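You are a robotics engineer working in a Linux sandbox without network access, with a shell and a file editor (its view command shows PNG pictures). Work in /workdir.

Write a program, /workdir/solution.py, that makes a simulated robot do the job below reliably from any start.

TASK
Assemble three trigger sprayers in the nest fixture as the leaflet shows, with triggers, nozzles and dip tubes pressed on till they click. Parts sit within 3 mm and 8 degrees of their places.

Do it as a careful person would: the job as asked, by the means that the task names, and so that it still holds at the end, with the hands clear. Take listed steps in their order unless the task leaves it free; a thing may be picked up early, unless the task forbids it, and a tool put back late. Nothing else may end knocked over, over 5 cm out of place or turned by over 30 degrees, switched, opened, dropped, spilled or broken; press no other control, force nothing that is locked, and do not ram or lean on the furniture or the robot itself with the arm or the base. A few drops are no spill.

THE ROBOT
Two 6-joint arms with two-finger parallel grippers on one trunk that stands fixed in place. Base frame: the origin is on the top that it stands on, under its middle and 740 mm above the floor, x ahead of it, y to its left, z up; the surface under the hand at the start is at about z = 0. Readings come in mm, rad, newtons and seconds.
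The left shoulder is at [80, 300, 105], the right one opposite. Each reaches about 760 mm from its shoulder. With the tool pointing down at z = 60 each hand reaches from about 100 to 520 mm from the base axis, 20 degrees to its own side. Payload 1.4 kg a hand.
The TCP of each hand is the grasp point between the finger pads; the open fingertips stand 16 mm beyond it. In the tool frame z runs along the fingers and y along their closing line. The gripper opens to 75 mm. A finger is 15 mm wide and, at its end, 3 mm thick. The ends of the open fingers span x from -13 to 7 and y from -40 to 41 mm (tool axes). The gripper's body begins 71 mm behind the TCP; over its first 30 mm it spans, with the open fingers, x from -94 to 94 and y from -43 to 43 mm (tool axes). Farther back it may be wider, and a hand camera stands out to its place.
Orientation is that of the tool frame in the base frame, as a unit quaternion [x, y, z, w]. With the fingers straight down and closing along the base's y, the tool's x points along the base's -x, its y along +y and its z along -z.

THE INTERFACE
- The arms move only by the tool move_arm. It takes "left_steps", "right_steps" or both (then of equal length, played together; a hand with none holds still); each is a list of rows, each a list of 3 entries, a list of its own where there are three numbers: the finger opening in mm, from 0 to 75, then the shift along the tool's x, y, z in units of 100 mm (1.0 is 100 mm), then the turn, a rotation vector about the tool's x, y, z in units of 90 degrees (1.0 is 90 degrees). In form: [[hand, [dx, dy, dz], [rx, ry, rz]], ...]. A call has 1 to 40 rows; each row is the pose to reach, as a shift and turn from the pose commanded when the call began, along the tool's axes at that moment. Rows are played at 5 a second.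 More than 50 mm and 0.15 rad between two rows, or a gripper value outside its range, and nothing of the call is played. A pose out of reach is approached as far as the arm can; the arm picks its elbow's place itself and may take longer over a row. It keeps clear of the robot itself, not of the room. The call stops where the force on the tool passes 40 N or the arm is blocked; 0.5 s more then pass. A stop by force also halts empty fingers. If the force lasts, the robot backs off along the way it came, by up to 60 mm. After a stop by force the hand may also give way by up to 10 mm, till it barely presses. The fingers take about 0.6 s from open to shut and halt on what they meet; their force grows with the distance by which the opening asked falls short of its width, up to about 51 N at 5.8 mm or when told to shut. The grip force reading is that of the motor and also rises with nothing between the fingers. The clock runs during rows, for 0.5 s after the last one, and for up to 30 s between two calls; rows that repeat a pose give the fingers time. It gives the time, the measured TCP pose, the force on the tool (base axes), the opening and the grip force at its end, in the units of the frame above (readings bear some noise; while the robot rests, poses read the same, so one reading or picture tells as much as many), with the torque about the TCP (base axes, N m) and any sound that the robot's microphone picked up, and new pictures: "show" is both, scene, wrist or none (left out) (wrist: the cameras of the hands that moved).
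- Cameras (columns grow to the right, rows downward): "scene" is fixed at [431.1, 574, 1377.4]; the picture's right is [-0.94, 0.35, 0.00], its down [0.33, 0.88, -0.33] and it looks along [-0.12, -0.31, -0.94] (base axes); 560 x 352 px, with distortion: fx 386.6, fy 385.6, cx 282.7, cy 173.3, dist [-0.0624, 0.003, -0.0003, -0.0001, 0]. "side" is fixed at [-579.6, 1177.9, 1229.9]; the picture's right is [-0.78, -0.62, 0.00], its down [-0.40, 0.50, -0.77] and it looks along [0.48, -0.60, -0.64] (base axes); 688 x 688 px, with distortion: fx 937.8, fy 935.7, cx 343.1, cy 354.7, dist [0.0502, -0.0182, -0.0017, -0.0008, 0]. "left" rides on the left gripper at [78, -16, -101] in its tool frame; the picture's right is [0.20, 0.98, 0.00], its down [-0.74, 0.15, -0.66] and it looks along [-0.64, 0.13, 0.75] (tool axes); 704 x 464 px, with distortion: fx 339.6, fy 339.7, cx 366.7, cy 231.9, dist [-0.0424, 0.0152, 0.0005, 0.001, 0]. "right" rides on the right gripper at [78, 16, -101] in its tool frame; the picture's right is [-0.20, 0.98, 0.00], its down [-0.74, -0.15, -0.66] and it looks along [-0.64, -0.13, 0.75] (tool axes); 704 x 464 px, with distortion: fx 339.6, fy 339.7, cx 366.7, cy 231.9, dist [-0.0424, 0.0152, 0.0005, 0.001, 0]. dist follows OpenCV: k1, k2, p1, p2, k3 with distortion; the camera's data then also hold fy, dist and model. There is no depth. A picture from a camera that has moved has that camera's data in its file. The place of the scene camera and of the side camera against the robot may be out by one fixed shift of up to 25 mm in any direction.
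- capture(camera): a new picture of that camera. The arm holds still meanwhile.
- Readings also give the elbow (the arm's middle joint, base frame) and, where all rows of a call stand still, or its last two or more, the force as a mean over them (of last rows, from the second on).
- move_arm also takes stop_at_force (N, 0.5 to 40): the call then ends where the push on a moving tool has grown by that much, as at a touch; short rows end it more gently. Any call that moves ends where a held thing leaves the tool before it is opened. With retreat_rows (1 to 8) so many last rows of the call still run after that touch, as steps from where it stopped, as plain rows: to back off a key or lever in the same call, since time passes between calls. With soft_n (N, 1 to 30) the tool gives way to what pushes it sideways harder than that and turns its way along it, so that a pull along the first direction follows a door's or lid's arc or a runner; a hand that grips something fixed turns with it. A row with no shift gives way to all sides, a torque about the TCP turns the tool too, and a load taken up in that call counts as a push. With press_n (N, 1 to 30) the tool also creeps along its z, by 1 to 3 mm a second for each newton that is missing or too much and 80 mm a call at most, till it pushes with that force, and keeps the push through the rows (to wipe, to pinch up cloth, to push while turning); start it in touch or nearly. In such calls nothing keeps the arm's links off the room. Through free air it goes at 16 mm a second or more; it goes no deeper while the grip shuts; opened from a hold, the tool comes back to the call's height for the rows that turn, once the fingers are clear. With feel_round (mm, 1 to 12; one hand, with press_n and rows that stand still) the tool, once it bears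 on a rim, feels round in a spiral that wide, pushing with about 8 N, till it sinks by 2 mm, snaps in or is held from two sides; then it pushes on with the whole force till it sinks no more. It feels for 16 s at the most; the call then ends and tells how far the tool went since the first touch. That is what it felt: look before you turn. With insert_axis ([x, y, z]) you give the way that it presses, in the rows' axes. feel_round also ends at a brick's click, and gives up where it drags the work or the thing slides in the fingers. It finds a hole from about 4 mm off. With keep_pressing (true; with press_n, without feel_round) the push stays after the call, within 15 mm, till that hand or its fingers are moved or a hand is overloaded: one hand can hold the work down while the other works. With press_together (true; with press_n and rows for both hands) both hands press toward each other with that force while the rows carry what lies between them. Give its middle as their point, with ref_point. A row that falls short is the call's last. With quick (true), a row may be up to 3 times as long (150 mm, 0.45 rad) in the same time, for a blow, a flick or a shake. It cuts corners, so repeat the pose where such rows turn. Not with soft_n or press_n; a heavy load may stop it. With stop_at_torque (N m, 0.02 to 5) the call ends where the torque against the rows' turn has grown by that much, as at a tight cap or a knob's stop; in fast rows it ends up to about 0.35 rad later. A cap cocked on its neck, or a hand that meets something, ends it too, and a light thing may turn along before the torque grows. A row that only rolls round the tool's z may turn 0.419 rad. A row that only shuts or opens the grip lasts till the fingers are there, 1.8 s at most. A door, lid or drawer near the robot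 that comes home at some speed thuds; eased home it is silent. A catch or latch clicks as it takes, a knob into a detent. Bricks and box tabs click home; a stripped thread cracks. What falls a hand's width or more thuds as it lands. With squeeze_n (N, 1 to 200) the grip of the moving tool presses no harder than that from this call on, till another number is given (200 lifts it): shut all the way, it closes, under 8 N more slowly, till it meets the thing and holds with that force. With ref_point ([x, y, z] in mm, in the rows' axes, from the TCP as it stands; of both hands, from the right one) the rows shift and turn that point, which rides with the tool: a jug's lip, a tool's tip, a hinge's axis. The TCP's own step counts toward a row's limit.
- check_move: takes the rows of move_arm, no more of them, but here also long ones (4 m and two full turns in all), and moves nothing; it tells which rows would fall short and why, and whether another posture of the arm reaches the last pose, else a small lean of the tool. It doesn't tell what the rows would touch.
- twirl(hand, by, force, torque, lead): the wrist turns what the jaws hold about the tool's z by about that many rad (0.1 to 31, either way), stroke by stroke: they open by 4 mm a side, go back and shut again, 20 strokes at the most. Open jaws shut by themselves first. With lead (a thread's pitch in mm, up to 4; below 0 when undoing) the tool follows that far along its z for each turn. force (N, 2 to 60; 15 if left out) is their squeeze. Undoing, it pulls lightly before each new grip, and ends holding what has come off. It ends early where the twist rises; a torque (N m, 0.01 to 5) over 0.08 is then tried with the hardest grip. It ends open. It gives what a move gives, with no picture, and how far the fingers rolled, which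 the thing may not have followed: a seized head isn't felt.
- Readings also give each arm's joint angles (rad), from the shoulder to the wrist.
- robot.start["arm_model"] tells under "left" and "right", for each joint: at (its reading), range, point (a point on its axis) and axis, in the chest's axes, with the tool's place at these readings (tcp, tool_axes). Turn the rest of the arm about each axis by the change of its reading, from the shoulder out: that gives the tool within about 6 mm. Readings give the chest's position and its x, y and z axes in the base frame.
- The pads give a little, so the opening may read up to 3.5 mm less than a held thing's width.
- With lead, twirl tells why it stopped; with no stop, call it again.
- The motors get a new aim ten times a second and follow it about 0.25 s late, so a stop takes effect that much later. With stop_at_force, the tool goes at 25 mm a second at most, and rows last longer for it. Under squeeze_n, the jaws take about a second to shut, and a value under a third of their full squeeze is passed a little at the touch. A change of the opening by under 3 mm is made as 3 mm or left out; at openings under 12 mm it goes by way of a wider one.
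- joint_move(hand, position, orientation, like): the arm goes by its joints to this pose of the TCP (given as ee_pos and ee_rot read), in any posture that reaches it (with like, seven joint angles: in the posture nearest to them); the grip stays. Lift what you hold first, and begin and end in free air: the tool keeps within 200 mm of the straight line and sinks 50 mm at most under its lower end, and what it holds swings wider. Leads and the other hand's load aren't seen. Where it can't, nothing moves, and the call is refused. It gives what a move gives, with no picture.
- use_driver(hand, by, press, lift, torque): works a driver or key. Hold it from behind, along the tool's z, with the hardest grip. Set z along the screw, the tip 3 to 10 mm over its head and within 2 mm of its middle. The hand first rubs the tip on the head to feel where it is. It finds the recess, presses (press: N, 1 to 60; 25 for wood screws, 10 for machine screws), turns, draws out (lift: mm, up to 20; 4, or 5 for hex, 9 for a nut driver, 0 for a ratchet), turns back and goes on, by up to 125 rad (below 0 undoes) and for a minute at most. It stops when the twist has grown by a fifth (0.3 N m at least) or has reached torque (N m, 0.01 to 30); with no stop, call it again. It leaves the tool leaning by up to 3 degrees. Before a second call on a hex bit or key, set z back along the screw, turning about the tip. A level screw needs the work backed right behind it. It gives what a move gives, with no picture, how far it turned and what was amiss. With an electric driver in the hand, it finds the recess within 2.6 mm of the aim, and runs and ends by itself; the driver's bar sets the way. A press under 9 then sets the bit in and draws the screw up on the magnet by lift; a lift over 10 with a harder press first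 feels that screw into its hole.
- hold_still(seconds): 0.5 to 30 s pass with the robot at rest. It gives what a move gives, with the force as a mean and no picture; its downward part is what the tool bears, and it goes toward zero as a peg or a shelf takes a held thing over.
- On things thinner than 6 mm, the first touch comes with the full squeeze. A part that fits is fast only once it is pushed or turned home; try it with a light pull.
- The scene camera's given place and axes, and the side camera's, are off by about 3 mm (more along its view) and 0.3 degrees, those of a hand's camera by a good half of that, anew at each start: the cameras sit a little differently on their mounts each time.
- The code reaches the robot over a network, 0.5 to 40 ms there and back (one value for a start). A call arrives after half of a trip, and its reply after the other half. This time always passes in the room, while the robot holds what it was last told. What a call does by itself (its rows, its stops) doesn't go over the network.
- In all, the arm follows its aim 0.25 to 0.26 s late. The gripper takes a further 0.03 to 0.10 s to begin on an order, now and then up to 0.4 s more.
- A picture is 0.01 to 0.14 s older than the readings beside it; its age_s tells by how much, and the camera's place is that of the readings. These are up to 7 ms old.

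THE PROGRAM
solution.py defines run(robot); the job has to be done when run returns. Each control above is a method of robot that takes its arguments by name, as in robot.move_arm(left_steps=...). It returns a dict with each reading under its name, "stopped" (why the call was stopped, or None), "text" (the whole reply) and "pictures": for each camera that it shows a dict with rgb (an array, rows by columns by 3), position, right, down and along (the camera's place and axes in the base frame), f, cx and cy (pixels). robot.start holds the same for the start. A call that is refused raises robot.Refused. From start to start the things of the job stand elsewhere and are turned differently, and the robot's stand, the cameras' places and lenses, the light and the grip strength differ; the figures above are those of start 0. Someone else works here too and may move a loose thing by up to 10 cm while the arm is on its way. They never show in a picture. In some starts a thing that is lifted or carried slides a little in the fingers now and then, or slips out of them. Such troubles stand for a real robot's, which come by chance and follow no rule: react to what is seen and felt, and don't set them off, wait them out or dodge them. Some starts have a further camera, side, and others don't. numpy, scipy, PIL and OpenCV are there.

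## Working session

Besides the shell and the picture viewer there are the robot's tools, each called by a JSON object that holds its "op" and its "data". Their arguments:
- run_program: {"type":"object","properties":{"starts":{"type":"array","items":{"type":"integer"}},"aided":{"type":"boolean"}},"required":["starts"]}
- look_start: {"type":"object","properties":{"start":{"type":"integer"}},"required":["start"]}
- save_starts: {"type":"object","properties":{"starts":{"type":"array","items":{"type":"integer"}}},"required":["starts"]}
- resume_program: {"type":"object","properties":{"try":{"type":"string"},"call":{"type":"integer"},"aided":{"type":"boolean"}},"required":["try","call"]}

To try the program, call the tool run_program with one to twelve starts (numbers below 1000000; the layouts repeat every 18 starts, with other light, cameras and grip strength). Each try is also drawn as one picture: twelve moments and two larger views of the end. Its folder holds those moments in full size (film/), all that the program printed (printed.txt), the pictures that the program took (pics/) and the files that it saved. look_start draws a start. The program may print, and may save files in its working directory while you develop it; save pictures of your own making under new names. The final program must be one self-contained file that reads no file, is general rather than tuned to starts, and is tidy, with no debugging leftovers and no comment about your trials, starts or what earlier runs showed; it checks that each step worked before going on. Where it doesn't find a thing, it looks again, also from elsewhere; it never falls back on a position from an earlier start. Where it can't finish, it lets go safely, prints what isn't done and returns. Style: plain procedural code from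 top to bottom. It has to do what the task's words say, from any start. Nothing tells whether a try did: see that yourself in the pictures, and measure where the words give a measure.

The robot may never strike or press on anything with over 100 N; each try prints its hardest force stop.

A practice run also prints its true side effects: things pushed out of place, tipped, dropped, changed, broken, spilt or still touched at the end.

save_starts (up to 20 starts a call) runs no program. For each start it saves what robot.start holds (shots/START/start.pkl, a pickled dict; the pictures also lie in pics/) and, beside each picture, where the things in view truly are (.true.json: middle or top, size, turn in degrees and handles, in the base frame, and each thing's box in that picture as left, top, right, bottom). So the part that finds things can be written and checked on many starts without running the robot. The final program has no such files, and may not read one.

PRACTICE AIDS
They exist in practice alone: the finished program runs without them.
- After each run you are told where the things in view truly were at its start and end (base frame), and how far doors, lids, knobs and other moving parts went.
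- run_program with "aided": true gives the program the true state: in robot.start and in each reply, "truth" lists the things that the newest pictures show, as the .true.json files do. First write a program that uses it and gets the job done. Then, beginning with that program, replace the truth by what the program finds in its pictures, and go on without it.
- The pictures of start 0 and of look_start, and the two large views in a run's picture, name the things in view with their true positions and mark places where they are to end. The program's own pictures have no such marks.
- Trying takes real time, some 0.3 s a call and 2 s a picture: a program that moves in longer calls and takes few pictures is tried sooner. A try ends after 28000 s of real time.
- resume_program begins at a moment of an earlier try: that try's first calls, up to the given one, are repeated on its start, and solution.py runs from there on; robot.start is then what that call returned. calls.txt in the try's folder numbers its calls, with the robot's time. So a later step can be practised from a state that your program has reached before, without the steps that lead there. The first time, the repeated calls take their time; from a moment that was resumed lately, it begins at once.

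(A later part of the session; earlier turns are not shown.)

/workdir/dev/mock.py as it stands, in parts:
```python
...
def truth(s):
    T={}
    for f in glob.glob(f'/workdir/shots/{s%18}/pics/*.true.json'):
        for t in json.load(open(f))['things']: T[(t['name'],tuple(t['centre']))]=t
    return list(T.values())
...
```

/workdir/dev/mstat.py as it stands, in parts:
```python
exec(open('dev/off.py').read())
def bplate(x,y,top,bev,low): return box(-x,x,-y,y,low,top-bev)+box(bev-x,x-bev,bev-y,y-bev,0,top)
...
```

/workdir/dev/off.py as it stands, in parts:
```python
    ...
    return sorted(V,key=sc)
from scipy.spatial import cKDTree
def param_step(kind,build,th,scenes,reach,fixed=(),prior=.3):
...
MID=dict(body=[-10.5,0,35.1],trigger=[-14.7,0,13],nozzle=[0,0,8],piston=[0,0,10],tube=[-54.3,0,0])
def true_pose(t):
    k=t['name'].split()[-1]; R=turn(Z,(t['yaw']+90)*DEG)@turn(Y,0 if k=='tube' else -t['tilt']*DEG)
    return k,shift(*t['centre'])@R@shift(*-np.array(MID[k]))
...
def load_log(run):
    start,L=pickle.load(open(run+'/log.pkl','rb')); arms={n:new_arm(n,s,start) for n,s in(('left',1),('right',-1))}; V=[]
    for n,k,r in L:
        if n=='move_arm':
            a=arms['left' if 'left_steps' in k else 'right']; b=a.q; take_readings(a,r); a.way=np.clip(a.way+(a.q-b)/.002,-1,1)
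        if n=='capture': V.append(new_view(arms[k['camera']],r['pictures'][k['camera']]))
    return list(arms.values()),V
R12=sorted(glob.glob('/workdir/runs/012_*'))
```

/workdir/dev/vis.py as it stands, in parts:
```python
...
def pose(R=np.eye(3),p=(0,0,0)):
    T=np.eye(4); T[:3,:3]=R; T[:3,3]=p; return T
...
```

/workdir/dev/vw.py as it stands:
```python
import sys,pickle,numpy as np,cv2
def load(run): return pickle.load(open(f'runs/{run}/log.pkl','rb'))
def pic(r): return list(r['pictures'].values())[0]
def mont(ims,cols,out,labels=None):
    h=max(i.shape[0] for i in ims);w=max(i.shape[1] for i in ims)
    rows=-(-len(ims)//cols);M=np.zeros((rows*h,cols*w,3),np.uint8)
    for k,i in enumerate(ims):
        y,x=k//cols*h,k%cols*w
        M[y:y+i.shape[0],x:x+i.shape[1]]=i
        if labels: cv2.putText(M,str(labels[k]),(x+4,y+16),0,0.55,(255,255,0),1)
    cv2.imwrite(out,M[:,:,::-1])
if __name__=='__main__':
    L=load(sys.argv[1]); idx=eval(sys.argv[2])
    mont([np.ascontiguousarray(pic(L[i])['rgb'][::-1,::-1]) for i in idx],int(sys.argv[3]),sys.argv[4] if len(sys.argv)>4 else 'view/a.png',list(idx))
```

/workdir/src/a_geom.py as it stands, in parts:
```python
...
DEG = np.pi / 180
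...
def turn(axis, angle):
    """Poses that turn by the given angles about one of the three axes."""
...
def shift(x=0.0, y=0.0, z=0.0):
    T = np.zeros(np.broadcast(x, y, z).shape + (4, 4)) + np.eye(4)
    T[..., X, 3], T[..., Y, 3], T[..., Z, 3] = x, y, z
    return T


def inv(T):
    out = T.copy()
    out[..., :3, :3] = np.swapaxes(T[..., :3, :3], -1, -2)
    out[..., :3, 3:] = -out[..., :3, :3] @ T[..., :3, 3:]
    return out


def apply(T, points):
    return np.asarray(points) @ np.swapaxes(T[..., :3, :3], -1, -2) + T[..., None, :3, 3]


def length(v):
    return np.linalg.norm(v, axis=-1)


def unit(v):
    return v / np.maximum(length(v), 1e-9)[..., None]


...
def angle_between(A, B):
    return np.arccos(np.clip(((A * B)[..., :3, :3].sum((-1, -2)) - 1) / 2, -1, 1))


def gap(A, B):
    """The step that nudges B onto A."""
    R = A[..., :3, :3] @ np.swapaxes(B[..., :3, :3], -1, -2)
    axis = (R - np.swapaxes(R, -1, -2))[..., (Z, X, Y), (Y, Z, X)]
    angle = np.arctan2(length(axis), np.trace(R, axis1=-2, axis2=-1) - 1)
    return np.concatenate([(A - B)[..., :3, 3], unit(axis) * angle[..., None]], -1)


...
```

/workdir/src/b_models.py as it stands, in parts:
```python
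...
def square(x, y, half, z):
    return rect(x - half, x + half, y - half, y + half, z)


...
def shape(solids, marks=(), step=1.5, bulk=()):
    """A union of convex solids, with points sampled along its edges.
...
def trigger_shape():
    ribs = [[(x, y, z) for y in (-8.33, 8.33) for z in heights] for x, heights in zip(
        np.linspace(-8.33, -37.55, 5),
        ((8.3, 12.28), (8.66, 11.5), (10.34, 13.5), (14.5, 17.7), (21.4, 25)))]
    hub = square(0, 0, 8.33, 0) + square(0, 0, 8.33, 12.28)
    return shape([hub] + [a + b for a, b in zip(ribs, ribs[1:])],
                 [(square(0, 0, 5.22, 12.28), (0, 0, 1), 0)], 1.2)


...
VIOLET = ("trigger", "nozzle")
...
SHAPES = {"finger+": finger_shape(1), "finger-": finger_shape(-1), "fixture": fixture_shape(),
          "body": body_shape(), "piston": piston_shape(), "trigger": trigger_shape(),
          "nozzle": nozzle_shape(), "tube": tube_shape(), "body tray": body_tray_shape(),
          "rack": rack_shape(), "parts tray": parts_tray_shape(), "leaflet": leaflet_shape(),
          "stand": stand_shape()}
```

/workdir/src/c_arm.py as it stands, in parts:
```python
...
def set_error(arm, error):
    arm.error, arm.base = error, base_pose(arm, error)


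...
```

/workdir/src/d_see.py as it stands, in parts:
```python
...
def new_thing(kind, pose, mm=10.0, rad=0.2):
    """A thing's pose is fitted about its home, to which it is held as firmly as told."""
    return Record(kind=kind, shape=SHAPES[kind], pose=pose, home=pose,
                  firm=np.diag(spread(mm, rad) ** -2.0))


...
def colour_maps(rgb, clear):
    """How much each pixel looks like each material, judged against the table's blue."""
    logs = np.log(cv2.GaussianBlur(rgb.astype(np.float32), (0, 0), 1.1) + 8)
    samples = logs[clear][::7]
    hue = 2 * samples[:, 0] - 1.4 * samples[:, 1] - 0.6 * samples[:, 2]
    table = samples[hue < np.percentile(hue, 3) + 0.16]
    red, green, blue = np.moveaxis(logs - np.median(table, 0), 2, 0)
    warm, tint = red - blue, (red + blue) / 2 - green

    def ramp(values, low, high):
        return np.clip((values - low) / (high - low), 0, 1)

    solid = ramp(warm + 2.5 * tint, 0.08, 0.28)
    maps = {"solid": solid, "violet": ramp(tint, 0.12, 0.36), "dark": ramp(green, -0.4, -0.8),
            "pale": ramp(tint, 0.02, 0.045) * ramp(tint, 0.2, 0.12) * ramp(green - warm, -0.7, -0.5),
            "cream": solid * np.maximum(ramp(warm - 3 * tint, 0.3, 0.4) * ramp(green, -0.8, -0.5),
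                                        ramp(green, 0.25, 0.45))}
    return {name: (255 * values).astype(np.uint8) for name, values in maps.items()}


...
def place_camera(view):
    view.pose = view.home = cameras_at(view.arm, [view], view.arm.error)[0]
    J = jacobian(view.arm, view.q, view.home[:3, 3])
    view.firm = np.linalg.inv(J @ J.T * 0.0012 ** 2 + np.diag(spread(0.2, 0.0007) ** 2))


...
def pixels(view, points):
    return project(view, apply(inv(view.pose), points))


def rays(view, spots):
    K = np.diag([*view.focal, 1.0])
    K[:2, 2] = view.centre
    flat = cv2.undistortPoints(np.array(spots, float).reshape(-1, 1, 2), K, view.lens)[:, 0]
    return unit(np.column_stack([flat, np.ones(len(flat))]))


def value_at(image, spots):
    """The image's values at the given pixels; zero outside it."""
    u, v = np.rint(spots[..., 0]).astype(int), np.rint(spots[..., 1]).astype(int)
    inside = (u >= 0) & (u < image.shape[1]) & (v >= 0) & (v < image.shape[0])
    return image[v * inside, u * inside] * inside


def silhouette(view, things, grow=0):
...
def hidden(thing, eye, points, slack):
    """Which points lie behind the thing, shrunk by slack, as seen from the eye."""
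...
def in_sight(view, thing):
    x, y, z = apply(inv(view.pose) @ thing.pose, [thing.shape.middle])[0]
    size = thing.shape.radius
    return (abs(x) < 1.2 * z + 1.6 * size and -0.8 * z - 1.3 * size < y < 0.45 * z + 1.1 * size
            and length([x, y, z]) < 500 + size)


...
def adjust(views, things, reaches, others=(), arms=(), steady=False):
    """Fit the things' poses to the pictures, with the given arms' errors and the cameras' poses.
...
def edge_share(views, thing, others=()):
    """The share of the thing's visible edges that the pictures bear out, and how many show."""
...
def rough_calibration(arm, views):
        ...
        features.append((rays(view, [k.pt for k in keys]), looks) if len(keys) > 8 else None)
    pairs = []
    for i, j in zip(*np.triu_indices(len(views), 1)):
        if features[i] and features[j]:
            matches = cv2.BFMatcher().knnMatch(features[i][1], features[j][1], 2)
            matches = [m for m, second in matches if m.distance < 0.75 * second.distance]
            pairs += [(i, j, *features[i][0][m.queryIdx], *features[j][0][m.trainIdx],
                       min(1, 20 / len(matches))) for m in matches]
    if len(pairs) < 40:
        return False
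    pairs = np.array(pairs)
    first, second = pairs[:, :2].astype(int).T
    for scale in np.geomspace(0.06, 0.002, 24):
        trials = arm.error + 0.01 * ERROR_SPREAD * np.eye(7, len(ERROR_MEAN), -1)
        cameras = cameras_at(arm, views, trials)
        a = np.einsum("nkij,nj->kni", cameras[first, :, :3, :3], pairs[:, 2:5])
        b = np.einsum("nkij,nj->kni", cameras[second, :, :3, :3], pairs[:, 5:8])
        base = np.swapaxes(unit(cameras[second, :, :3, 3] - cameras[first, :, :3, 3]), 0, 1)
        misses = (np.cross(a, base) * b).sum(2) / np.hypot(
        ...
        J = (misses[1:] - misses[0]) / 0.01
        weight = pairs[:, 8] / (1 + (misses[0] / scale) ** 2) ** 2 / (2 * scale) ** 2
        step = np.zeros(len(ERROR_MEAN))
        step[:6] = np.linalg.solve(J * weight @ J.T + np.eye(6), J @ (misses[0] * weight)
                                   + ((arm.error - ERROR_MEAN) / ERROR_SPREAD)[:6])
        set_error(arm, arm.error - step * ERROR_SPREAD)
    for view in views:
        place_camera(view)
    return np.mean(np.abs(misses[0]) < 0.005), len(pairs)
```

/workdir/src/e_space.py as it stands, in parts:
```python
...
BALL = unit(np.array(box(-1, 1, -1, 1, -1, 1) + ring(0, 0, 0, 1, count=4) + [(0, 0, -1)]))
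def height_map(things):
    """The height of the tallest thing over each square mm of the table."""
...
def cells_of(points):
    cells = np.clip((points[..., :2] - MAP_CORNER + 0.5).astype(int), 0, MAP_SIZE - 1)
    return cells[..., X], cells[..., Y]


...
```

View /workdir/view/a.png

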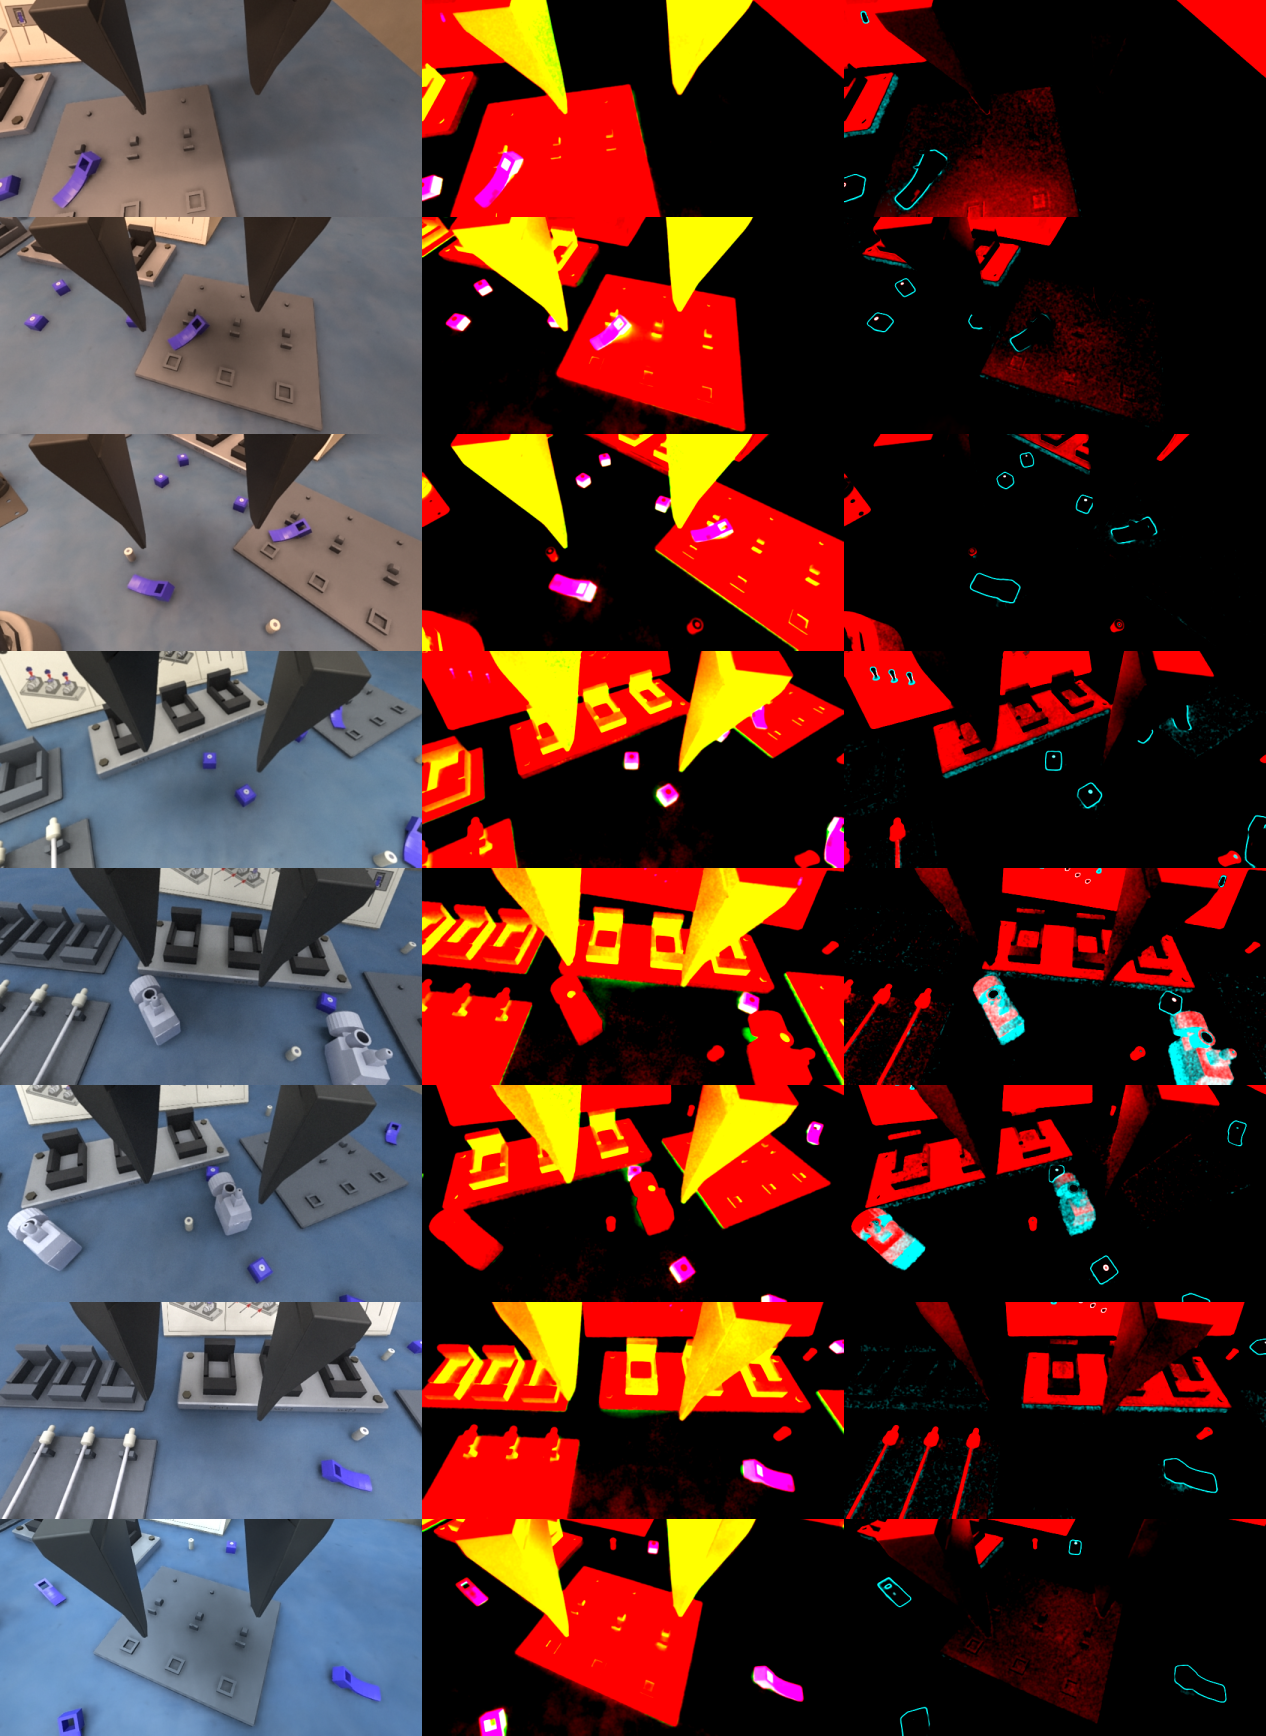

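```bash
cd /workdir && python3 - <<'E'
s=open('src/d_see.py').read()
a=s.index('    maps = {"solid"'); b=s.index('    return {name: (255')
s=s[:a]+'''    pale = ramp(tint, 0.02, 0.045) * ramp(green - warm, -0.7, -0.5)
    cream = ramp(warm - 3 * tint, 0.34, 0.44) * ramp(green, -0.8, -0.5)
    light = solid * ramp(tint, 0.2, 0.12) * np.max([pale, cream, ramp(green, 0.15, 0.35)], 0)
    maps = {"solid": solid, "violet": ramp(tint, 0.12, 0.36), "light": light}
'''+s[b:]
s=s.replace("    return np.mean(np.abs(misses[0]) < 0.005), len(pairs)\n","").replace('''    if len(pairs) < 40:
        return False
''','''    if len(pairs) < 40:
        return
''')
open('src/d_see.py','w').write(s)
E
cat > src/f_find.py <<'E'

# ---------------------------------------------------------------- finding the furniture

def table_grid(step, z=0.0):
    x, y = np.mgrid[-90:700:step, -520:820:step]
    return np.stack([x, y, np.full(x.shape, z)], -1).astype(float)


def view_weight(view, points):
    """How well a view shows points: 1 from near and above, 0 out of sight."""
    toward = view.pose[:3, 3] - points
    far = length(toward)
    return (value_at(view.clear, pixels(view, points)) * toward[..., Z] / far
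            * 200 / np.maximum(far, 130))


def best_views(views, points, count):
    weights = np.array([view_weight(view, points).mean() for view in views])
    return [views[k] for k in np.argsort(-weights)[:count] if weights[k] > 0.05]


def footprint_scores(ground, kind, yaw, step):
    """How well the thing's footprint, with bare table round it, matches the map at each place."""
    low, high = SHAPES[kind].corners.min(0), SHAPES[kind].corners.max(0)
    grid = np.mgrid[-240:241:step, -240:241:step, 0:1].T[0].swapaxes(0, 1)
    x, y, _ = np.moveaxis(apply(turn(Z, -yaw), grid), 2, 0)
    back = 30 if kind == "leaflet" else high[X]
    along, across = (x > low[X]) & (x < back), np.abs(y) < high[Y]
    zones = [(along & across, 1), (across & (np.abs(x - low[X] + 7) < 7), -0.4),
             (along & (np.abs(np.abs(y) - high[Y] - 7) < 7), -0.5),
             (along & across & ((x < low[X] + 14) | (np.abs(y) > high[Y] - 14)), 1)]
    return cv2.filter2D(ground, -1, sum(zone * share / zone.sum() for zone, share in zones),
                        borderType=cv2.BORDER_CONSTANT)


def find_furniture(views, known, kind):
    """Look for a tray, the fixture or the leaflet; None if the pictures don't show it."""
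    grid = table_grid(4, 3.0)
    bare, filled = np.zeros((2, *grid.shape[:2]))
    for view in views:
        spots = pixels(view, grid)
        weight = view_weight(view, grid) ** 3 * ~value_at(silhouette(view, known, 3), spots)
        solid = value_at(view.colours["light" if kind == "leaflet" else "solid"], spots) / 255
        bare, filled = bare + 2 * weight * (1 - solid), filled + weight * solid
    ground = (filled - bare) / (filled + bare + 1e-3)
    yaws = np.arange(-39, 40, 3) * DEG
    scores = np.array([footprint_scores(ground, kind, yaw, 4) for yaw in yaws])
    for _ in range(3):
        k, i, j = np.unravel_index(scores.argmax(), scores.shape)
        note(kind, scores.max(), grid[i, j], yaws[k] / DEG)
        scores[:, length(grid - grid[i, j]) < 30] = -9
        thing = new_thing(kind, shift(*grid[i, j, :2]) @ turn(Z, yaws[k]))
        thing.firm = np.diag(np.array([20, 20, 0.02, 1e-4, 1e-4, 0.1]) ** -2.0)
        near = best_views(views, apply(thing.pose, thing.shape.points[::9]), 4)
        shares = []
        for view in near:
            loose = new_thing(kind, thing.pose, 5, 0.02)
            adjust([view], [loose], (16, 9, 5, 3, 2), known, steady=True)
            shares.append(edge_share([view], loose, known)[0])
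        note("   ", np.array(shares), scores.max())
        if near and max(shares) > 0.5:
            return thing
    return None
E
cat > dev/t2.py <<'E'
exec(open('dev/off.py').read())
note=print
cal=pickle.load(open('dev/cal12.pkl','rb')); out={}
for run in R12:
    arms,V=load_log(run)
    for a,(m,e) in zip(arms,cal[run]): a.mount=m; set_error(a,e)
    for v in V: place_camera(v)
    F=[new_thing('stand',np.eye(4),.01,1e-4)]; t=time.time(); N=[]; note=lambda *a:N.append(a)
    for k in ('leaflet','parts tray','fixture','rack','body tray'): F.append(find_furniture(V,F,k))
    print(run[-3:],' | '.join('%s %.2f/%.2f %.2f'%(a[0],a[1],b[2],max(b[1])) for a,b in zip(N[::2],N[1::2])))
    t1=time.time(); e0=[a.error for a in arms]
    adjust(V,F[2:],(14,9,6,3.5,2.5,2),F,arms); t2=time.time()
    adjust(V,F[1:2],(14,8,5),F,steady=True)
    lf=[t for t in truth(int(run[-3:])) if t['name']=='leaflet'][0]; L=shift(*lf['centre'][:2])@turn(Z,(lf['yaw']+90)*DEG)@shift(-96.5)
    print('   ',F[3].pose[:2,3],gap(F[1].pose,L)[[0,1,5]]*[1,1,57],np.array([edge_share(V,t,F)[0] for t in F]),*[(a.error-e)[3:6]/DEG for a,e in zip(arms,e0)],round(t1-t),round(t2-t1))
    out[run]=([(a.mount,a.error) for a in arms],[v.pose for v in V],[(t.kind,t.pose) for t in F])
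pickle.dump(out,open('dev/cal13.pkl','wb'))
E
OMP_NUM_THREADS=1 python3 dev/t2.py
```

```text
Traceback (most recent call last):
  File "/workdir/dev/t2.py", line 9, in <module>
    for k in ('leaflet','parts tray','fixture','rack','body tray'): F.append(find_furniture(V,F,k))
                                                                             ~~~~~~~~~~~~~~^^^^^^^
  File "/workdir/src/f_find.py", line 54, in find_furniture
    near = best_views(views, apply(thing.pose, thing.shape.points[::9]), 4)
TypeError: best_views() takes 2 positional arguments but 3 were given
```

```bash
cd /workdir && python3 - <<'E'
s=open('dev/off.py').read()
a=s.index('def best_views'); b=s.index('from scipy.spatial import cKDTree')
open('dev/off.py','w').write(s[:a]+'note=lambda *a:None\n'+s[b:])
E
OMP_NUM_THREADS=1 python3 dev/t2.py
```

```text
126 leaflet 1.72/1.42 0.98 | parts tray 2.76/1.58 0.78 | fixture 2.41/1.68 0.80 | rack 2.67/1.96 0.64 | body tray 2.57/1.56 0.84
    [426.3   98.82] [ 0.58 -2.34  0.23] [0.21 0.53 0.73 0.8  0.57 0.7 ] [-0.1  -0.14 -0.16] [-0.12  0.09  0.2 ] 3 2
127 leaflet 2.43/1.82 0.98 | parts tray 2.69/1.54 0.84 | fixture 2.48/1.62 0.81 | rack 2.39/1.88 0.59 | body tray 2.45/1.50 0.65
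    [376.5  101.02] [0.64 0.16 0.51] [0.33 0.35 0.73 0.8  0.5  0.51] [0.19 0.07 0.23] [-0.47  0.16 -0.02] 3 2
129 leaflet 2.44/1.89 1.00 | parts tray 2.71/1.58 0.64 | fixture 2.35/1.68 0.81 | rack 2.72/2.01 0.68 | body tray 2.48/1.57 0.82
    [376.63 149.87] [ 0.73 -0.67 -0.56] [0.42 0.34 0.64 0.78 0.62 0.7 ] [0.38 0.16 0.39] [0.44 0.64 0.84] 3 2
131 leaflet 2.52/1.92 0.99 | parts tray 2.76/1.50 0.77 | fixture 2.46/1.92 0.82 | rack 2.63/2.02 0.64 | body tray 2.28/1.59 0.78
    [426.54 300.41] [ 0.52  0.88 -0.02] [0.47 0.42 0.67 0.78 0.56 0.58] [0.14 0.31 0.88] [-0.48 -0.   -0.26] 3 2
132 leaflet 1.98/1.78 1.00 | parts tray 2.73/1.67 0.84 | fixture 2.45/1.74 0.88 | rack 2.77/2.04 0.65 | body tray 2.58/1.57 0.85
    [426.95 200.26] [ 1.11 -1.85  0.38] [0.37 0.2  0.79 0.85 0.61 0.74] [0.44 0.   0.19] [0.3  0.1  0.33] 3 2
137 leaflet 2.21/1.86 0.98 | parts tray 2.75/1.49 0.84 | fixture 2.35/1.62 0.84 | rack 2.61/1.94 0.63 | body tray 2.50/1.47 0.81
    [426.48 200.46] [-0.04  0.08 -0.42] [0.35 0.33 0.77 0.82 0.59 0.68] [ 0.19 -0.04 -0.06] [-0.8   0.3   0.26] 2 2
138 leaflet 2.46/1.97 0.85 | parts tray 2.76/1.75 0.68 | fixture 2.34/1.71 0.82 | rack 2.60/1.95 0.69 | body tray 2.51/1.53 0.71
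    [426.73  50.12] [ 0.07  0.68 -0.03] [0.45 0.29 0.67 0.77 0.56 0.64] [ 0.58  0.01 -0.05] [0.37 0.38 0.57] 3 2
139 leaflet 2.53/1.90 0.98 | parts tray 2.70/1.50 0.85 | fixture 2.42/1.61 0.85 | rack 2.64/1.90 0.68 | body tray 2.40/1.52 0.93
    [426.55 150.1 ] [ 0.65  0.61 -0.56] [0.48 0.21 0.77 0.84 0.62 0.8 ] [0.39 0.28 0.54] [-0.16  0.13  0.16] 3 2
140 leaflet 2.46/1.90 0.98 | parts tray 2.73/1.51 0.82 | fixture 2.31/1.70 0.85 | rack 2.67/1.99 0.67 | body tray 2.55/1.50 0.90
    [426.62  99.81] [ 0.69 -1.14 -0.19] [0.38 0.51 0.78 0.83 0.62 0.73] [0.06 0.08 0.27] [-0.32  0.23  0.26] 3 2
143 leaflet 2.18/1.77 0.97 | parts tray 2.67/1.60 0.78 | fixture 2.48/1.65 0.82 | rack 2.64/1.95 0.66 | body tray 2.42/1.60 0.90
    [426.71 149.91] [ 1.07 -1.04  0.34] [0.46 0.39 0.68 0.82 0.6  0.76] [ 0.55 -0.02  0.14] [-0.5   0.   -0.14] 3 2
```

```bash
cd /workdir && python3 - <<'E'
s=open('src/f_find.py').read()
s=s.replace('''        note(kind, scores.max(), grid[i, j], yaws[k] / DEG)
''','').replace('''        note("   ", np.array(shares), scores.max())
''','')
open('src/f_find.py','w').write(s)
s=open('src/b_models.py').read()
s=s.replace("[(square(0, 0, 5.22, 12.28), (0, 0, 1), 0)], 1.2)","""[(square(0, 0, 5.22, 12.28), (0, 0, 1), 0), (square(0, 0, 6.4, 0), (0, 0, -1), 0)],
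                 1.2)""")
open('src/b_models.py','w').write(s)
E
cat > src/g_parts.py <<'E'


# ---------------------------------------------------------------- finding the parts

def resting(kind, *turns):
    """Poses of a part on the floor with its middle over the origin, from (pitch, roll) pairs."""
    form = SHAPES[kind]
    poses = np.array([turn(Y, pitch * DEG) @ turn(X, roll * DEG) for pitch, roll in turns])
    poses = poses @ shift(*-form.middle)
    return shift(z=-apply(poses, form.corners)[..., Z].min(1)) @ poses


RESTS = {"body": resting("body", (0, 0), (-27.5, 0), (2.2, 90), (2.2, -90), (90, 0), (-90, 0)),
         "tube": resting("tube", (0, 0), (-2.6, 0)),
         "trigger": resting("trigger", (-33.5, 0), (0, 90), (0, -90), (15.5, 180), (0, 0), (90, 0)),
         "nozzle": resting("nozzle", (0, 0), (90, 0), (0, 180)),
         "piston": resting("piston", (0, 0), (90, 0), (0, 180))}
LEANS = {kind: resting(kind, *[(pitch, roll) for pitch in range(-75, 76, 15) for roll in rolls])
         for kind, rolls in (("body", range(0, 360, 45)), ("trigger", range(0, 360, 30)),
                             ("nozzle", (0, 45, 135, 180)), ("piston", (0, 180)), ("tube", (0,)))}


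def own_colour(kind):
    return "violet" if kind in VIOLET else "light"


def evidence(view, kind, known):
    """For each pixel: above 0 where it speaks for a new part of this kind, below where against."""
    known = [thing for thing in known if in_sight(view, thing)]
    colour = view.colours[own_colour(kind)] / np.float32(255)
    if kind in VIOLET:
        alike = [thing for thing in known if thing.kind in (*VIOLET, "leaflet")]
    else:
        alike = [thing for thing in known if thing.kind not in (*VIOLET, *TRAYS)]
        plain = np.maximum(view.colours["solid"] / np.float32(255) - view.colours["violet"] / 128, 0)
        colour = np.maximum(colour, 0.8 * plain * ~silhouette(view, known, 2))
    signs = 2 * colour - 1
    return np.where(silhouette(view, alike, 2), np.minimum(signs, 0.1), signs).astype(np.float32)


def unhidden(view, points, known):
    shown = np.ones(len(points), bool)
    for thing in known:
        if in_sight(view, thing):
            shown &= ~hidden(thing, view.pose[:3, 3], points, 0)
    return shown


def clearest_views(views, place, known, count):
    """The views that show a place best, and from different sides."""
    points = place + 10 * BALL * [1, 1, 0.4]
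    weights = np.array([view_weight(view, points).mean() for view in views])
    for k in np.flatnonzero(weights):
        weights[k] = (view_weight(views[k], points) * unhidden(views[k], points, known)).mean()
    sides = unit(np.array([view.pose[:3, 3] for view in views]) - place)
    chosen = []
    while len(chosen) < count and weights.max() > 0.08:
        k = weights.argmax()
        chosen.append(views[k])
        weights = weights * np.minimum(1, 0.6 + length(sides - sides[k])) * (np.arange(len(views)) != k)
    return chosen


def likely_places(views, signs, kind, known, floor):
    """Places where the pictures agree on something of the part's colour, best first."""
    points = table_grid(3)
    height, size = {"body": (22, 7), "tube": (13, 2), "piston": (9, 1)}.get(kind, (8, 2))
    points[..., Z] = floor[cells_of(points)]
    points[..., Z] += np.where((points[..., Z] < 2) & (kind == "tube"), 5, height)
    flat = points.reshape(-1, 3)
    marks = [value_at(signs[id(view)] * view.clear, pixels(view, flat)) for view in views]
    some = np.flatnonzero(np.max(marks, 0) > 0.3)
    total, weight = np.zeros((2, len(flat)))
    for view, mark in zip(views, marks):
        share = view_weight(view, flat[some]) ** 2
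        share[share > 0] *= unhidden(view, flat[some][share > 0], known)
        total[some] += share * (mark[some] + 0.3)
        weight[some] += share
    votes = cv2.GaussianBlur((total / (weight + 0.08)).clip(0).reshape(points.shape[:2]), (0, 0),
                             size / 2)
    places = []
    while votes.max() > 0.3 and len(places) < 12:
        places.append(flat[votes.argmax()])
        votes[length((points - places[-1])[..., :2]) < 12 + 3 * size] = 0
    return places


def edge_layers(view, signs, low, high):
    """Part of a picture as edge strengths in eight directions, and its colour's evidence."""
    size = tuple((high - low).tolist())

    def cut(image):
        return cv2.warpAffine(image, np.array([[1.0, 0, -low[0]], [0, 1, -low[1]]]), size)

    gx, gy = cut(view.gx).astype(np.float32), cut(view.gy).astype(np.float32)
    rises = [length(gx * np.cos(a) + gy * np.sin(a)) for a in np.arange(8) * np.pi / 8]
    layers = []
    for k in range(8):
        power = np.maximum(rises[k] - 1.5 * rises[k - 4] - view.grain, 0)
        layers.append(cv2.GaussianBlur(cv2.dilate(power / (power + 8 * view.grain), None), (0, 0), 1))
    return np.array([*layers, cv2.GaussianBlur(cv2.dilate(cut(signs), None), (0, 0), 1)]), cut


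def guesses(views, signs, kind, place, known, floor, rests):
    """The poses near a place, of all rests and turns, that best match the pictures."""
    form = SHAPES[kind]
    yaws = np.arange(0, 360, 4 if kind == "tube" else 10) * DEG
    poses = (turn(Z, yaws)[:, None] @ rests).reshape(-1, 4, 4)
    poses = shift(*place[:2], floor[cells_of(place)]) @ poses
    steps = np.linspace(-1, 1, 21) * {"body": 22, "tube": 48, "trigger": 18}.get(kind, 9)
    moves = np.array([(x, y, 0) for x in steps for y in steps])
    moves = apply(turn(Z, yaws).repeat(len(rests), 0),
                  moves * [1, 0.2 if kind == "tube" else 1, 1])
    level = cv2.erode(floor[:], None, iterations=5)[cells_of(place + moves)].astype(float)
    moves[..., Z] = level - floor[cells_of(place)] + 8 * (level > 4) * (kind == "tube")
    order = np.random.default_rng(0).permutation(len(form.points))
    scores, weights = np.zeros((2, *moves.shape[:2]))
    for view in views:
        toward = unit((inv(poses) @ view.pose)[:, :3, 3] - form.middle)
        a, b = toward @ form.n1[order].T, toward @ form.n2[order].T
        shows = (a * b < 0) | (form.sharp[order] & (np.minimum(a, b) > 0.12))
        index = order[np.argsort(~shows, 1, kind="stable")[:, :70]]
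        spots = pixels(view, apply(poses, form.points[index]))
        ahead = pixels(view, apply(poses, (form.points + form.along)[index])) - spots
        layer = np.rint(np.arctan2(ahead[..., 0], -ahead[..., 1]) * 8 / np.pi).astype(int) % 8
        middles = apply(poses, [form.middle])
        slides = np.rint(pixels(view, middles + moves) - pixels(view, middles)).astype(int)
        spots = np.rint(spots).astype(int)
        low = spots.min((0, 1)) + slides.min((0, 1))
        high = spots.max((0, 1)) + slides.max((0, 1)) + 1
        layers, cut = edge_layers(view, signs[id(view)], low, high)
        front = [t for t in known if t.kind in (*RESTS, "body tray", "fixture")
                 and hidden(t, view.pose[:3, 3], place + 0.5 * form.radius * BALL * [1, 1, 0], 0).any()]
        clear = cut((view.clear & ~silhouette(view, front)).astype(np.uint8))
        layers = np.where(clear, layers[:8] + 0.25 * layers[8], 0.25).astype(np.float32)
        stride = [1, high[0] - low[0]]
        cells = (layer * clear.size + (spots - low) @ stride).astype(np.int32)
        weight = 0.2 + view_weight(view, place + 10 * BALL).mean()
        for k in range(len(poses)):
            scores[k] += weight * layers.take(cells[k, :, None] + slides[k] @ stride).mean(0)
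    best = moves[np.arange(len(poses)), scores.argmax(1)]
    return (shift(*best.T) @ poses)[np.argsort(-scores.max(1))]


def difference(kind, A, B):
    """The angle between two poses of a part, as far as its symmetry lets it show."""
    if kind == "nozzle":
        return np.min([angle_between(A, B @ turn(Z, k * np.pi / 2)) for k in range(4)], 0)
    if kind in ("piston", "tube"):
        axis = Z if kind == "piston" else X
        return np.arccos(np.clip((A[..., :3, axis] * B[..., :3, axis]).sum(-1), -1, 1))
    return angle_between(A, B)


def belief(views, signs, part, known):
    """How well the pictures bear a part out: its edges, less any wrong colour in and round it."""
    share, count = edge_share(views, part, known)
    wrong, area = np.zeros(2), np.full(2, 1e-6)
    for view in views:
        inside = silhouette(view, [part]).astype(np.uint8)
        core = cv2.erode(inside, None)
        rim = cv2.dilate(inside, None, iterations=5) > cv2.dilate(inside, None, iterations=2)
        rows, columns = np.nonzero(core & view.clear)
        if len(rows):
            far = length((inv(view.pose) @ part.pose @ shift(*part.shape.middle))[:3, 3])
            points = apply(view.pose, rays(view, np.column_stack([columns, rows])) * far)
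            shown = unhidden(view, points, [t for t in known if t is not part])
            colour = view.colours["violet" if part.kind in VIOLET else "solid"]
            lacking = (colour < 100) | ((view.colours["violet"] > 128) & (part.kind not in VIOLET))
            wrong += lacking[rows, columns][shown].sum(), (signs[id(view)] > 0.3)[rim & view.clear].sum()
            area += shown.sum(), (rim & view.clear).sum()
    return share * count / (count + 4) - (wrong / area).sum()


def fit_part(views, kind, pose, known, level):
    """Refine a guess, either freely or keeping its height and tilt."""
    part = new_thing(kind, pose, 4, 0.15)
    if level:
        part.firm = np.diag(np.array([6, 6, 0.1, 0.003, 0.003, 0.2]) ** -2.0)
    adjust(views, [part], (6, 3.5, 2.5, 2) if kind in VIOLET else (3.5, 3, 2.5, 2), known, steady=True)
    return part


def supported(part, floor):
    """Whether the part lies on something, and not in it."""
    points = apply(part.pose, part.shape.points)
    above = points[:, Z] - floor[cells_of(points)]
    return above.min() < 2.5 and np.percentile(above, 6) > -2.5


def identify(views, signs, kind, place, known, floor):
    """The part of this kind that best explains the pictures at a place, with its belief."""
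    best = Record(belief=0.0)
    for rests in (RESTS[kind], LEANS[kind]):
        poses = guesses(views, signs, kind, place, known, floor, rests)
        for _ in range(4):
            for level in (True, False) if rests is RESTS[kind] and kind != "tube" else (False,):
                part = fit_part(views, kind, poses[0], known, level)
                part.belief = belief(views, signs, part, known) + 0.05 * level
                if part.belief > best.belief and supported(part, floor):
                    best = part
            poses = poses[difference(kind, poses, poses[0]) > 25 * DEG]
        if not 0.15 < best.belief < 0.6:
            break
    return best
E
sed -i 's/^VIOLET = .*/&\nTRAYS = ("parts tray", "rack", "body tray")/' src/b_models.py
cat > dev/t3.py <<'E'
exec(open('dev/off.py').read())
cal=pickle.load(open('dev/cal13.pkl','rb'))
def scene(run):
    arms,V=load_log(run); c=cal[run]
    for a,(m,e) in zip(arms,c[0]): a.mount=m; set_error(a,e)
    for v,p in zip(V,c[1]): place_camera(v); v.pose=p
    return arms,V,[new_thing(k,p) for k,p in c[2]]
if __name__=='__main__':
  for run in [R12[i] for i in eval(sys.argv[1])]:
    arms,V,F=scene(run); floor=height_map(F); P=[]; TR=[t for t in truth(int(run[-3:])) if t['name']!='leaflet']; print(run)
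    for kind in RESTS:
        t0=time.time(); signs={id(v):evidence(v,kind,F+P) for v in V}; pl=likely_places(V,signs,kind,F+P,floor); out=[]; t1=time.time()
        for place in pl:
            if any(length(apply(p.pose,p.shape.points)-place).min()<7 for p in P): continue
            vs=clearest_views(V,place,F+P,3)
            if not vs: continue
            p=identify(vs,signs,kind,place,F+P,floor)
            c=apply(p.pose,[MID[kind]])[0] if p.belief else place
            t=min([t for t in TR if kind in t['name']],key=lambda t:length(c-t['centre'])); d=length(c-t['centre'])
            out.append('%.2f/%d/%.0fmm'%(p.belief,len(vs),d)+('/%.0fd'%(difference(kind,p.pose,true_pose(t)[1])/DEG) if d<20 and p.belief else ''))
            if p.belief>.42: P.append(p); signs={id(v):evidence(v,kind,F+P) for v in V}
        print(' ',kind,*out,'t %.1f %.1f'%(t1-t0,time.time()-t1))
E
export OMP_NUM_THREADS=1; (python3 dev/t3.py "0,1,2,3,4" > /tmp/a 2>&1 &  python3 dev/t3.py "5,6,7,8,9" > /tmp/b 2>&1; wait); cat /tmp/a /tmp/b
```

```text
/workdir/runs/012_start126
  body 0.67/3/2mm/1d 0.61/3/1mm/2d 0.47/2/1mm/0d 0.00/3/232mm 0.00/1/326mm 0.00/1/313mm 0.00/1/337mm 0.00/3/223mm 0.00/2/255mm t 0.6 7.9
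  tube 0.43/3/6mm/0d 0.32/3/10mm/180d 0.51/3/8mm/180d 0.00/3/307mm 0.00/3/571mm 0.00/3/457mm 0.00/3/431mm 0.00/3/425mm 0.00/2/462mm 0.00/2/450mm 0.00/1/435mm 0.00/3/446mm t 0.7 8.3
  trigger 0.68/3/2mm/0d 0.79/3/2mm/1d 0.71/3/2mm/1d 0.18/3/226mm 0.22/3/76mm 0.80/3/1mm/1d 0.10/3/179mm 0.64/3/1mm/1d t 0.3 12.1
  nozzle 0.59/3/1mm/0d 0.74/3/3mm/180d 0.69/3/1mm/0d t 0.3 3.1
  piston 0.00/3/365mm 0.76/3/1mm/0d 0.73/3/2mm/0d 0.64/3/1mm/0d 0.00/3/288mm 0.22/3/347mm 0.00/3/814mm 0.00/3/354mm 0.00/3/337mm t 0.7 5.9
/workdir/runs/012_start127
  body 0.28/3/1mm/1d 0.57/3/2mm/1d 0.00/3/31mm 0.13/2/25mm 0.00/1/323mm 0.00/3/302mm 0.00/1/353mm 0.00/2/282mm 0.00/1/356mm 0.00/3/50mm t 0.5 11.4
  tube 0.00/3/117mm 0.41/3/4mm/1d 0.00/3/38mm 0.28/3/6mm/180d 0.00/3/137mm 0.00/3/99mm 0.10/3/443mm 0.00/2/111mm 0.00/3/535mm 0.00/3/81mm 0.00/3/319mm 0.00/2/129mm t 0.5 7.0
  trigger 0.71/3/1mm/1d 0.81/3/1mm/1d 0.75/3/3mm/0d 0.77/3/3mm/0d 0.71/3/2mm/1d 0.83/3/1mm/1d 0.00/3/172mm 0.00/3/107mm t 0.2 6.6
  nozzle 0.61/3/1mm/0d 0.69/3/1mm/0d 0.19/3/139mm t 0.3 3.2
  piston 0.88/3/1mm/0d 0.00/3/420mm 0.00/3/503mm 0.00/3/525mm 0.00/3/372mm 0.00/3/322mm 0.00/3/543mm 0.00/3/491mm 0.00/3/513mm 0.81/3/1mm/0d 0.88/3/1mm/0d 0.00/3/529mm t 0.7 6.5
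/workdir/runs/012_start129
  body 0.65/3/2mm/1d 0.68/2/0mm/0d 0.48/3/1mm/1d 0.49/3/1mm/1d 0.00/3/518mm 0.00/3/498mm 0.00/2/539mm 0.00/2/427mm 0.13/3/191mm 0.00/2/479mm t 0.5 15.1
  tube 0.59/3/1mm/0d 0.61/3/6mm/180d 0.20/3/8mm/0d 0.13/3/509mm 0.00/3/140mm 0.00/3/453mm 0.69/3/1mm/0d t 0.6 7.2
  trigger 0.66/3/1mm/0d 0.70/3/3mm/1d 0.84/3/1mm/1d 0.70/3/1mm/0d 0.79/3/1mm/1d 0.00/3/85mm 0.79/3/1mm/1d 0.00/3/99mm 0.00/3/91mm t 0.3 7.7
  nozzle 0.73/3/0mm/1d 0.64/3/1mm/1d 0.56/3/0mm/1d t 0.3 3.3
  piston 0.97/3/0mm/0d 0.85/3/0mm/0d 0.80/3/0mm/3d 0.00/3/347mm 0.00/1/350mm 0.00/1/354mm 0.00/1/334mm 0.29/1/355mm 0.07/1/138mm t 0.8 4.5
/workdir/runs/012_start131
  body 0.00/3/837mm 0.00/3/800mm 0.00/3/841mm 0.00/3/834mm 0.00/3/826mm 0.00/3/812mm 0.00/3/827mm 0.00/3/772mm 0.00/3/803mm 0.00/2/832mm 0.00/3/796mm 0.00/3/860mm t 0.7 9.3
  tube 0.00/3/994mm 0.00/3/993mm 0.00/3/947mm 0.00/3/996mm 0.00/3/960mm 0.00/3/965mm 0.00/3/993mm 0.00/3/978mm 0.00/3/965mm 0.00/3/983mm 0.00/3/994mm 0.00/3/983mm t 0.5 4.5
  trigger 0.58/3/2mm/12d 0.84/3/1mm/1d 0.70/3/2mm/2d 0.85/3/1mm/1d 0.00/3/172mm 0.00/3/252mm 0.00/3/144mm 0.69/3/2mm/1d 0.66/3/1mm/1d t 0.3 9.3
  nozzle 0.70/3/2mm/179d 0.31/3/2mm/88d 0.65/3/0mm/0d t 0.3 2.7
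  piston 0.00/3/673mm 0.00/3/671mm 0.00/3/686mm 0.00/3/684mm 0.00/3/635mm 0.00/3/665mm 0.00/3/650mm 0.00/3/679mm 0.00/3/649mm 0.00/3/664mm 0.00/3/658mm 0.00/3/664mm t 0.7 4.3
/workdir/runs/012_start132
  body 0.00/3/775mm 0.00/3/776mm 0.00/3/778mm 0.00/3/776mm 0.00/3/782mm 0.00/2/778mm 0.00/3/799mm 0.00/3/807mm 0.00/3/791mm 0.73/3/1mm/0d 0.00/2/781mm 0.00/3/817mm t 0.6 11.6
  tube 0.00/3/900mm 0.00/3/899mm 0.00/3/899mm 0.00/3/899mm 0.00/3/900mm 0.00/3/899mm 0.00/3/902mm 0.00/3/916mm 0.00/3/901mm 0.00/3/900mm 0.85/3/1mm/0d 0.00/3/906mm t 0.6 5.2
  trigger 0.78/3/1mm/1d 0.76/3/1mm/1d 0.06/3/179mm 0.10/3/186mm 0.76/3/1mm/0d 0.21/3/72mm 0.85/3/1mm/0d 0.86/3/1mm/1d 0.85/3/1mm/1d 0.05/1/3mm/2d t 0.3 8.9
  nozzle 0.74/3/2mm/180d 0.72/3/2mm/179d 0.72/3/2mm/178d t 0.3 2.0
  piston 0.00/3/503mm 0.00/3/499mm 0.00/3/517mm 1.01/3/1mm/0d 0.00/3/278mm 0.00/3/495mm 0.00/3/513mm 0.00/3/510mm 0.00/3/492mm 0.04/3/330mm 0.95/3/0mm/0d 0.00/3/506mm t 0.9 7.0
/workdir/runs/012_start137
  body 0.00/3/630mm 0.00/3/636mm 0.00/3/626mm 0.00/2/643mm 0.00/3/623mm 0.59/3/2mm/0d 0.00/3/631mm 0.00/3/622mm 0.00/3/623mm 0.00/3/637mm 0.00/3/626mm 0.62/3/2mm/0d t 0.7 14.4
  tube 0.00/3/903mm 0.00/3/905mm 0.00/3/902mm 0.00/3/908mm 0.00/3/900mm 0.00/3/97mm 0.51/3/7mm/0d 0.00/3/98mm 0.57/3/6mm/0d 0.00/3/906mm 0.00/3/909mm 0.00/3/916mm t 0.7 8.3
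  trigger 0.23/3/3mm/13d 0.73/3/1mm/1d 0.86/3/1mm/1d 0.28/3/247mm 0.88/3/1mm/0d 0.04/3/82mm 0.88/3/1mm/0d 0.09/3/125mm 0.83/3/1mm/0d t 0.2 12.3
  nozzle 0.69/3/1mm/1d 0.70/3/1mm/0d 0.69/3/1mm/0d 0.11/3/233mm t 0.3 2.6
  piston 0.00/3/143mm 0.00/3/149mm 0.98/3/1mm/0d 0.00/3/495mm 0.03/3/301mm 0.00/3/164mm 0.00/3/511mm 0.00/3/519mm 0.00/3/503mm 0.00/3/496mm 0.00/3/532mm 0.00/3/479mm t 0.7 5.7
/workdir/runs/012_start138
  body 0.65/3/2mm/1d 0.49/3/1mm/0d 0.67/3/1mm/0d 0.57/2/0mm/0d 0.00/2/312mm 0.00/3/298mm 0.00/1/341mm 0.00/1/359mm 0.00/2/344mm 0.00/1/382mm 0.00/1/374mm t 0.6 12.2
  tube 0.85/3/2mm/0d 0.84/3/2mm/0d 0.55/3/5mm/0d 0.00/3/483mm 0.00/3/583mm 0.00/3/309mm 0.00/3/416mm 0.00/3/420mm 0.00/3/426mm 0.00/3/422mm 0.00/2/427mm 0.00/2/440mm t 0.6 7.0
  trigger 0.75/3/1mm/0d 0.79/3/1mm/0d 0.78/3/0mm/1d 0.79/3/1mm/1d 0.15/3/204mm 0.80/3/0mm/1d 0.00/3/148mm 0.06/3/97mm t 0.3 9.2
  nozzle 0.54/3/1mm/180d 0.65/3/2mm/178d 0.63/3/2mm/178d 0.17/3/93mm t 0.2 4.8
  piston 0.88/3/0mm/0d 0.83/3/1mm/0d 0.91/3/1mm/0d 0.00/3/817mm 0.00/3/821mm 0.00/3/819mm 0.00/3/819mm 0.00/3/820mm 0.00/3/834mm 0.00/2/841mm 0.00/3/823mm t 0.7 5.8
/workdir/runs/012_start139
  body 0.63/3/3mm/1d 0.59/3/1mm/0d 0.64/2/2mm/2d 0.00/1/27mm 0.00/3/36mm 0.00/3/38mm 0.00/3/37mm 0.00/1/285mm 0.08/3/147mm t 0.7 11.6
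  tube 0.84/3/1mm/0d 0.42/3/8mm/179d 0.54/3/5mm/0d 0.00/3/283mm 0.00/3/435mm 0.00/3/420mm 0.86/3/23mm t 0.6 6.0
  trigger 0.57/3/1mm/0d 0.57/3/1mm/0d 0.87/3/1mm/0d 0.71/3/1mm/1d 0.22/3/261mm 0.00/3/148mm 0.00/3/146mm t 0.2 12.9
  nozzle 0.64/3/0mm/0d 0.75/3/1mm/0d 0.77/3/0mm/0d t 0.3 1.9
  piston 0.03/3/325mm 0.96/3/0mm/0d 0.85/3/0mm/0d 0.83/3/0mm/0d 0.02/1/116mm 0.00/2/480mm 0.00/1/482mm 0.00/3/479mm 0.00/1/260mm t 0.6 3.8
/workdir/runs/012_start140
  body 0.49/3/1mm/0d 0.48/3/2mm/0d 0.77/1/6mm/1d 0.44/3/6mm/1d 0.00/1/36mm 0.00/3/257mm 0.00/1/285mm 0.00/1/306mm 0.00/3/263mm 0.00/3/243mm 0.00/1/318mm t 0.4 13.9
  tube 0.35/3/4mm/179d 0.36/3/6mm/180d 0.56/3/7mm/180d 0.00/2/542mm 0.00/3/625mm 0.00/3/343mm 0.82/3/2mm/0d 0.82/3/1mm/0d 0.00/3/425mm 0.00/2/466mm t 0.6 8.5
  trigger 0.81/3/1mm/1d 0.82/3/1mm/0d 0.36/3/1mm/1d 0.87/3/1mm/0d 0.80/3/1mm/0d 0.03/3/74mm 0.88/3/1mm/1d 0.00/3/89mm 0.20/2/260mm t 0.3 12.1
  nozzle 0.70/3/0mm/1d 0.71/3/2mm/179d 0.72/2/2mm/180d 0.70/2/1mm/2d t 0.3 2.3
  piston 0.85/3/1mm/0d 0.60/3/3mm/1d 0.80/3/2mm/2d 0.02/2/316mm 0.00/1/275mm 0.00/3/548mm 0.00/3/846mm 0.00/2/861mm 0.00/3/847mm 0.00/3/847mm t 0.7 5.6
/workdir/runs/012_start143
  body 0.46/3/4mm/1d 0.49/3/3mm/1d 0.71/3/0mm/0d 0.00/3/37mm 0.00/2/37mm 0.00/2/38mm 0.00/3/33mm t 0.7 14.4
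  tube 0.83/3/1mm/0d 0.46/3/5mm/0d 0.54/3/6mm/0d 0.12/3/539mm 0.00/3/154mm t 1.0 7.2
  trigger 0.87/3/1mm/1d 0.00/3/224mm 0.85/3/1mm/1d 0.86/3/1mm/1d 0.09/3/139mm 0.87/3/1mm/1d 0.78/3/1mm/1d 0.00/3/161mm 0.79/3/1mm/3d t 0.3 8.1
  nozzle 0.56/3/1mm/178d 0.71/3/0mm/0d 0.69/3/0mm/0d 0.14/3/197mm t 0.4 4.5
  piston 0.90/3/1mm/0d 0.91/3/0mm/0d 0.10/1/238mm 0.00/1/385mm 0.12/1/394mm 0.38/1/416mm 0.62/1/3mm/180d 0.41/1/404mm t 0.9 4.8
```

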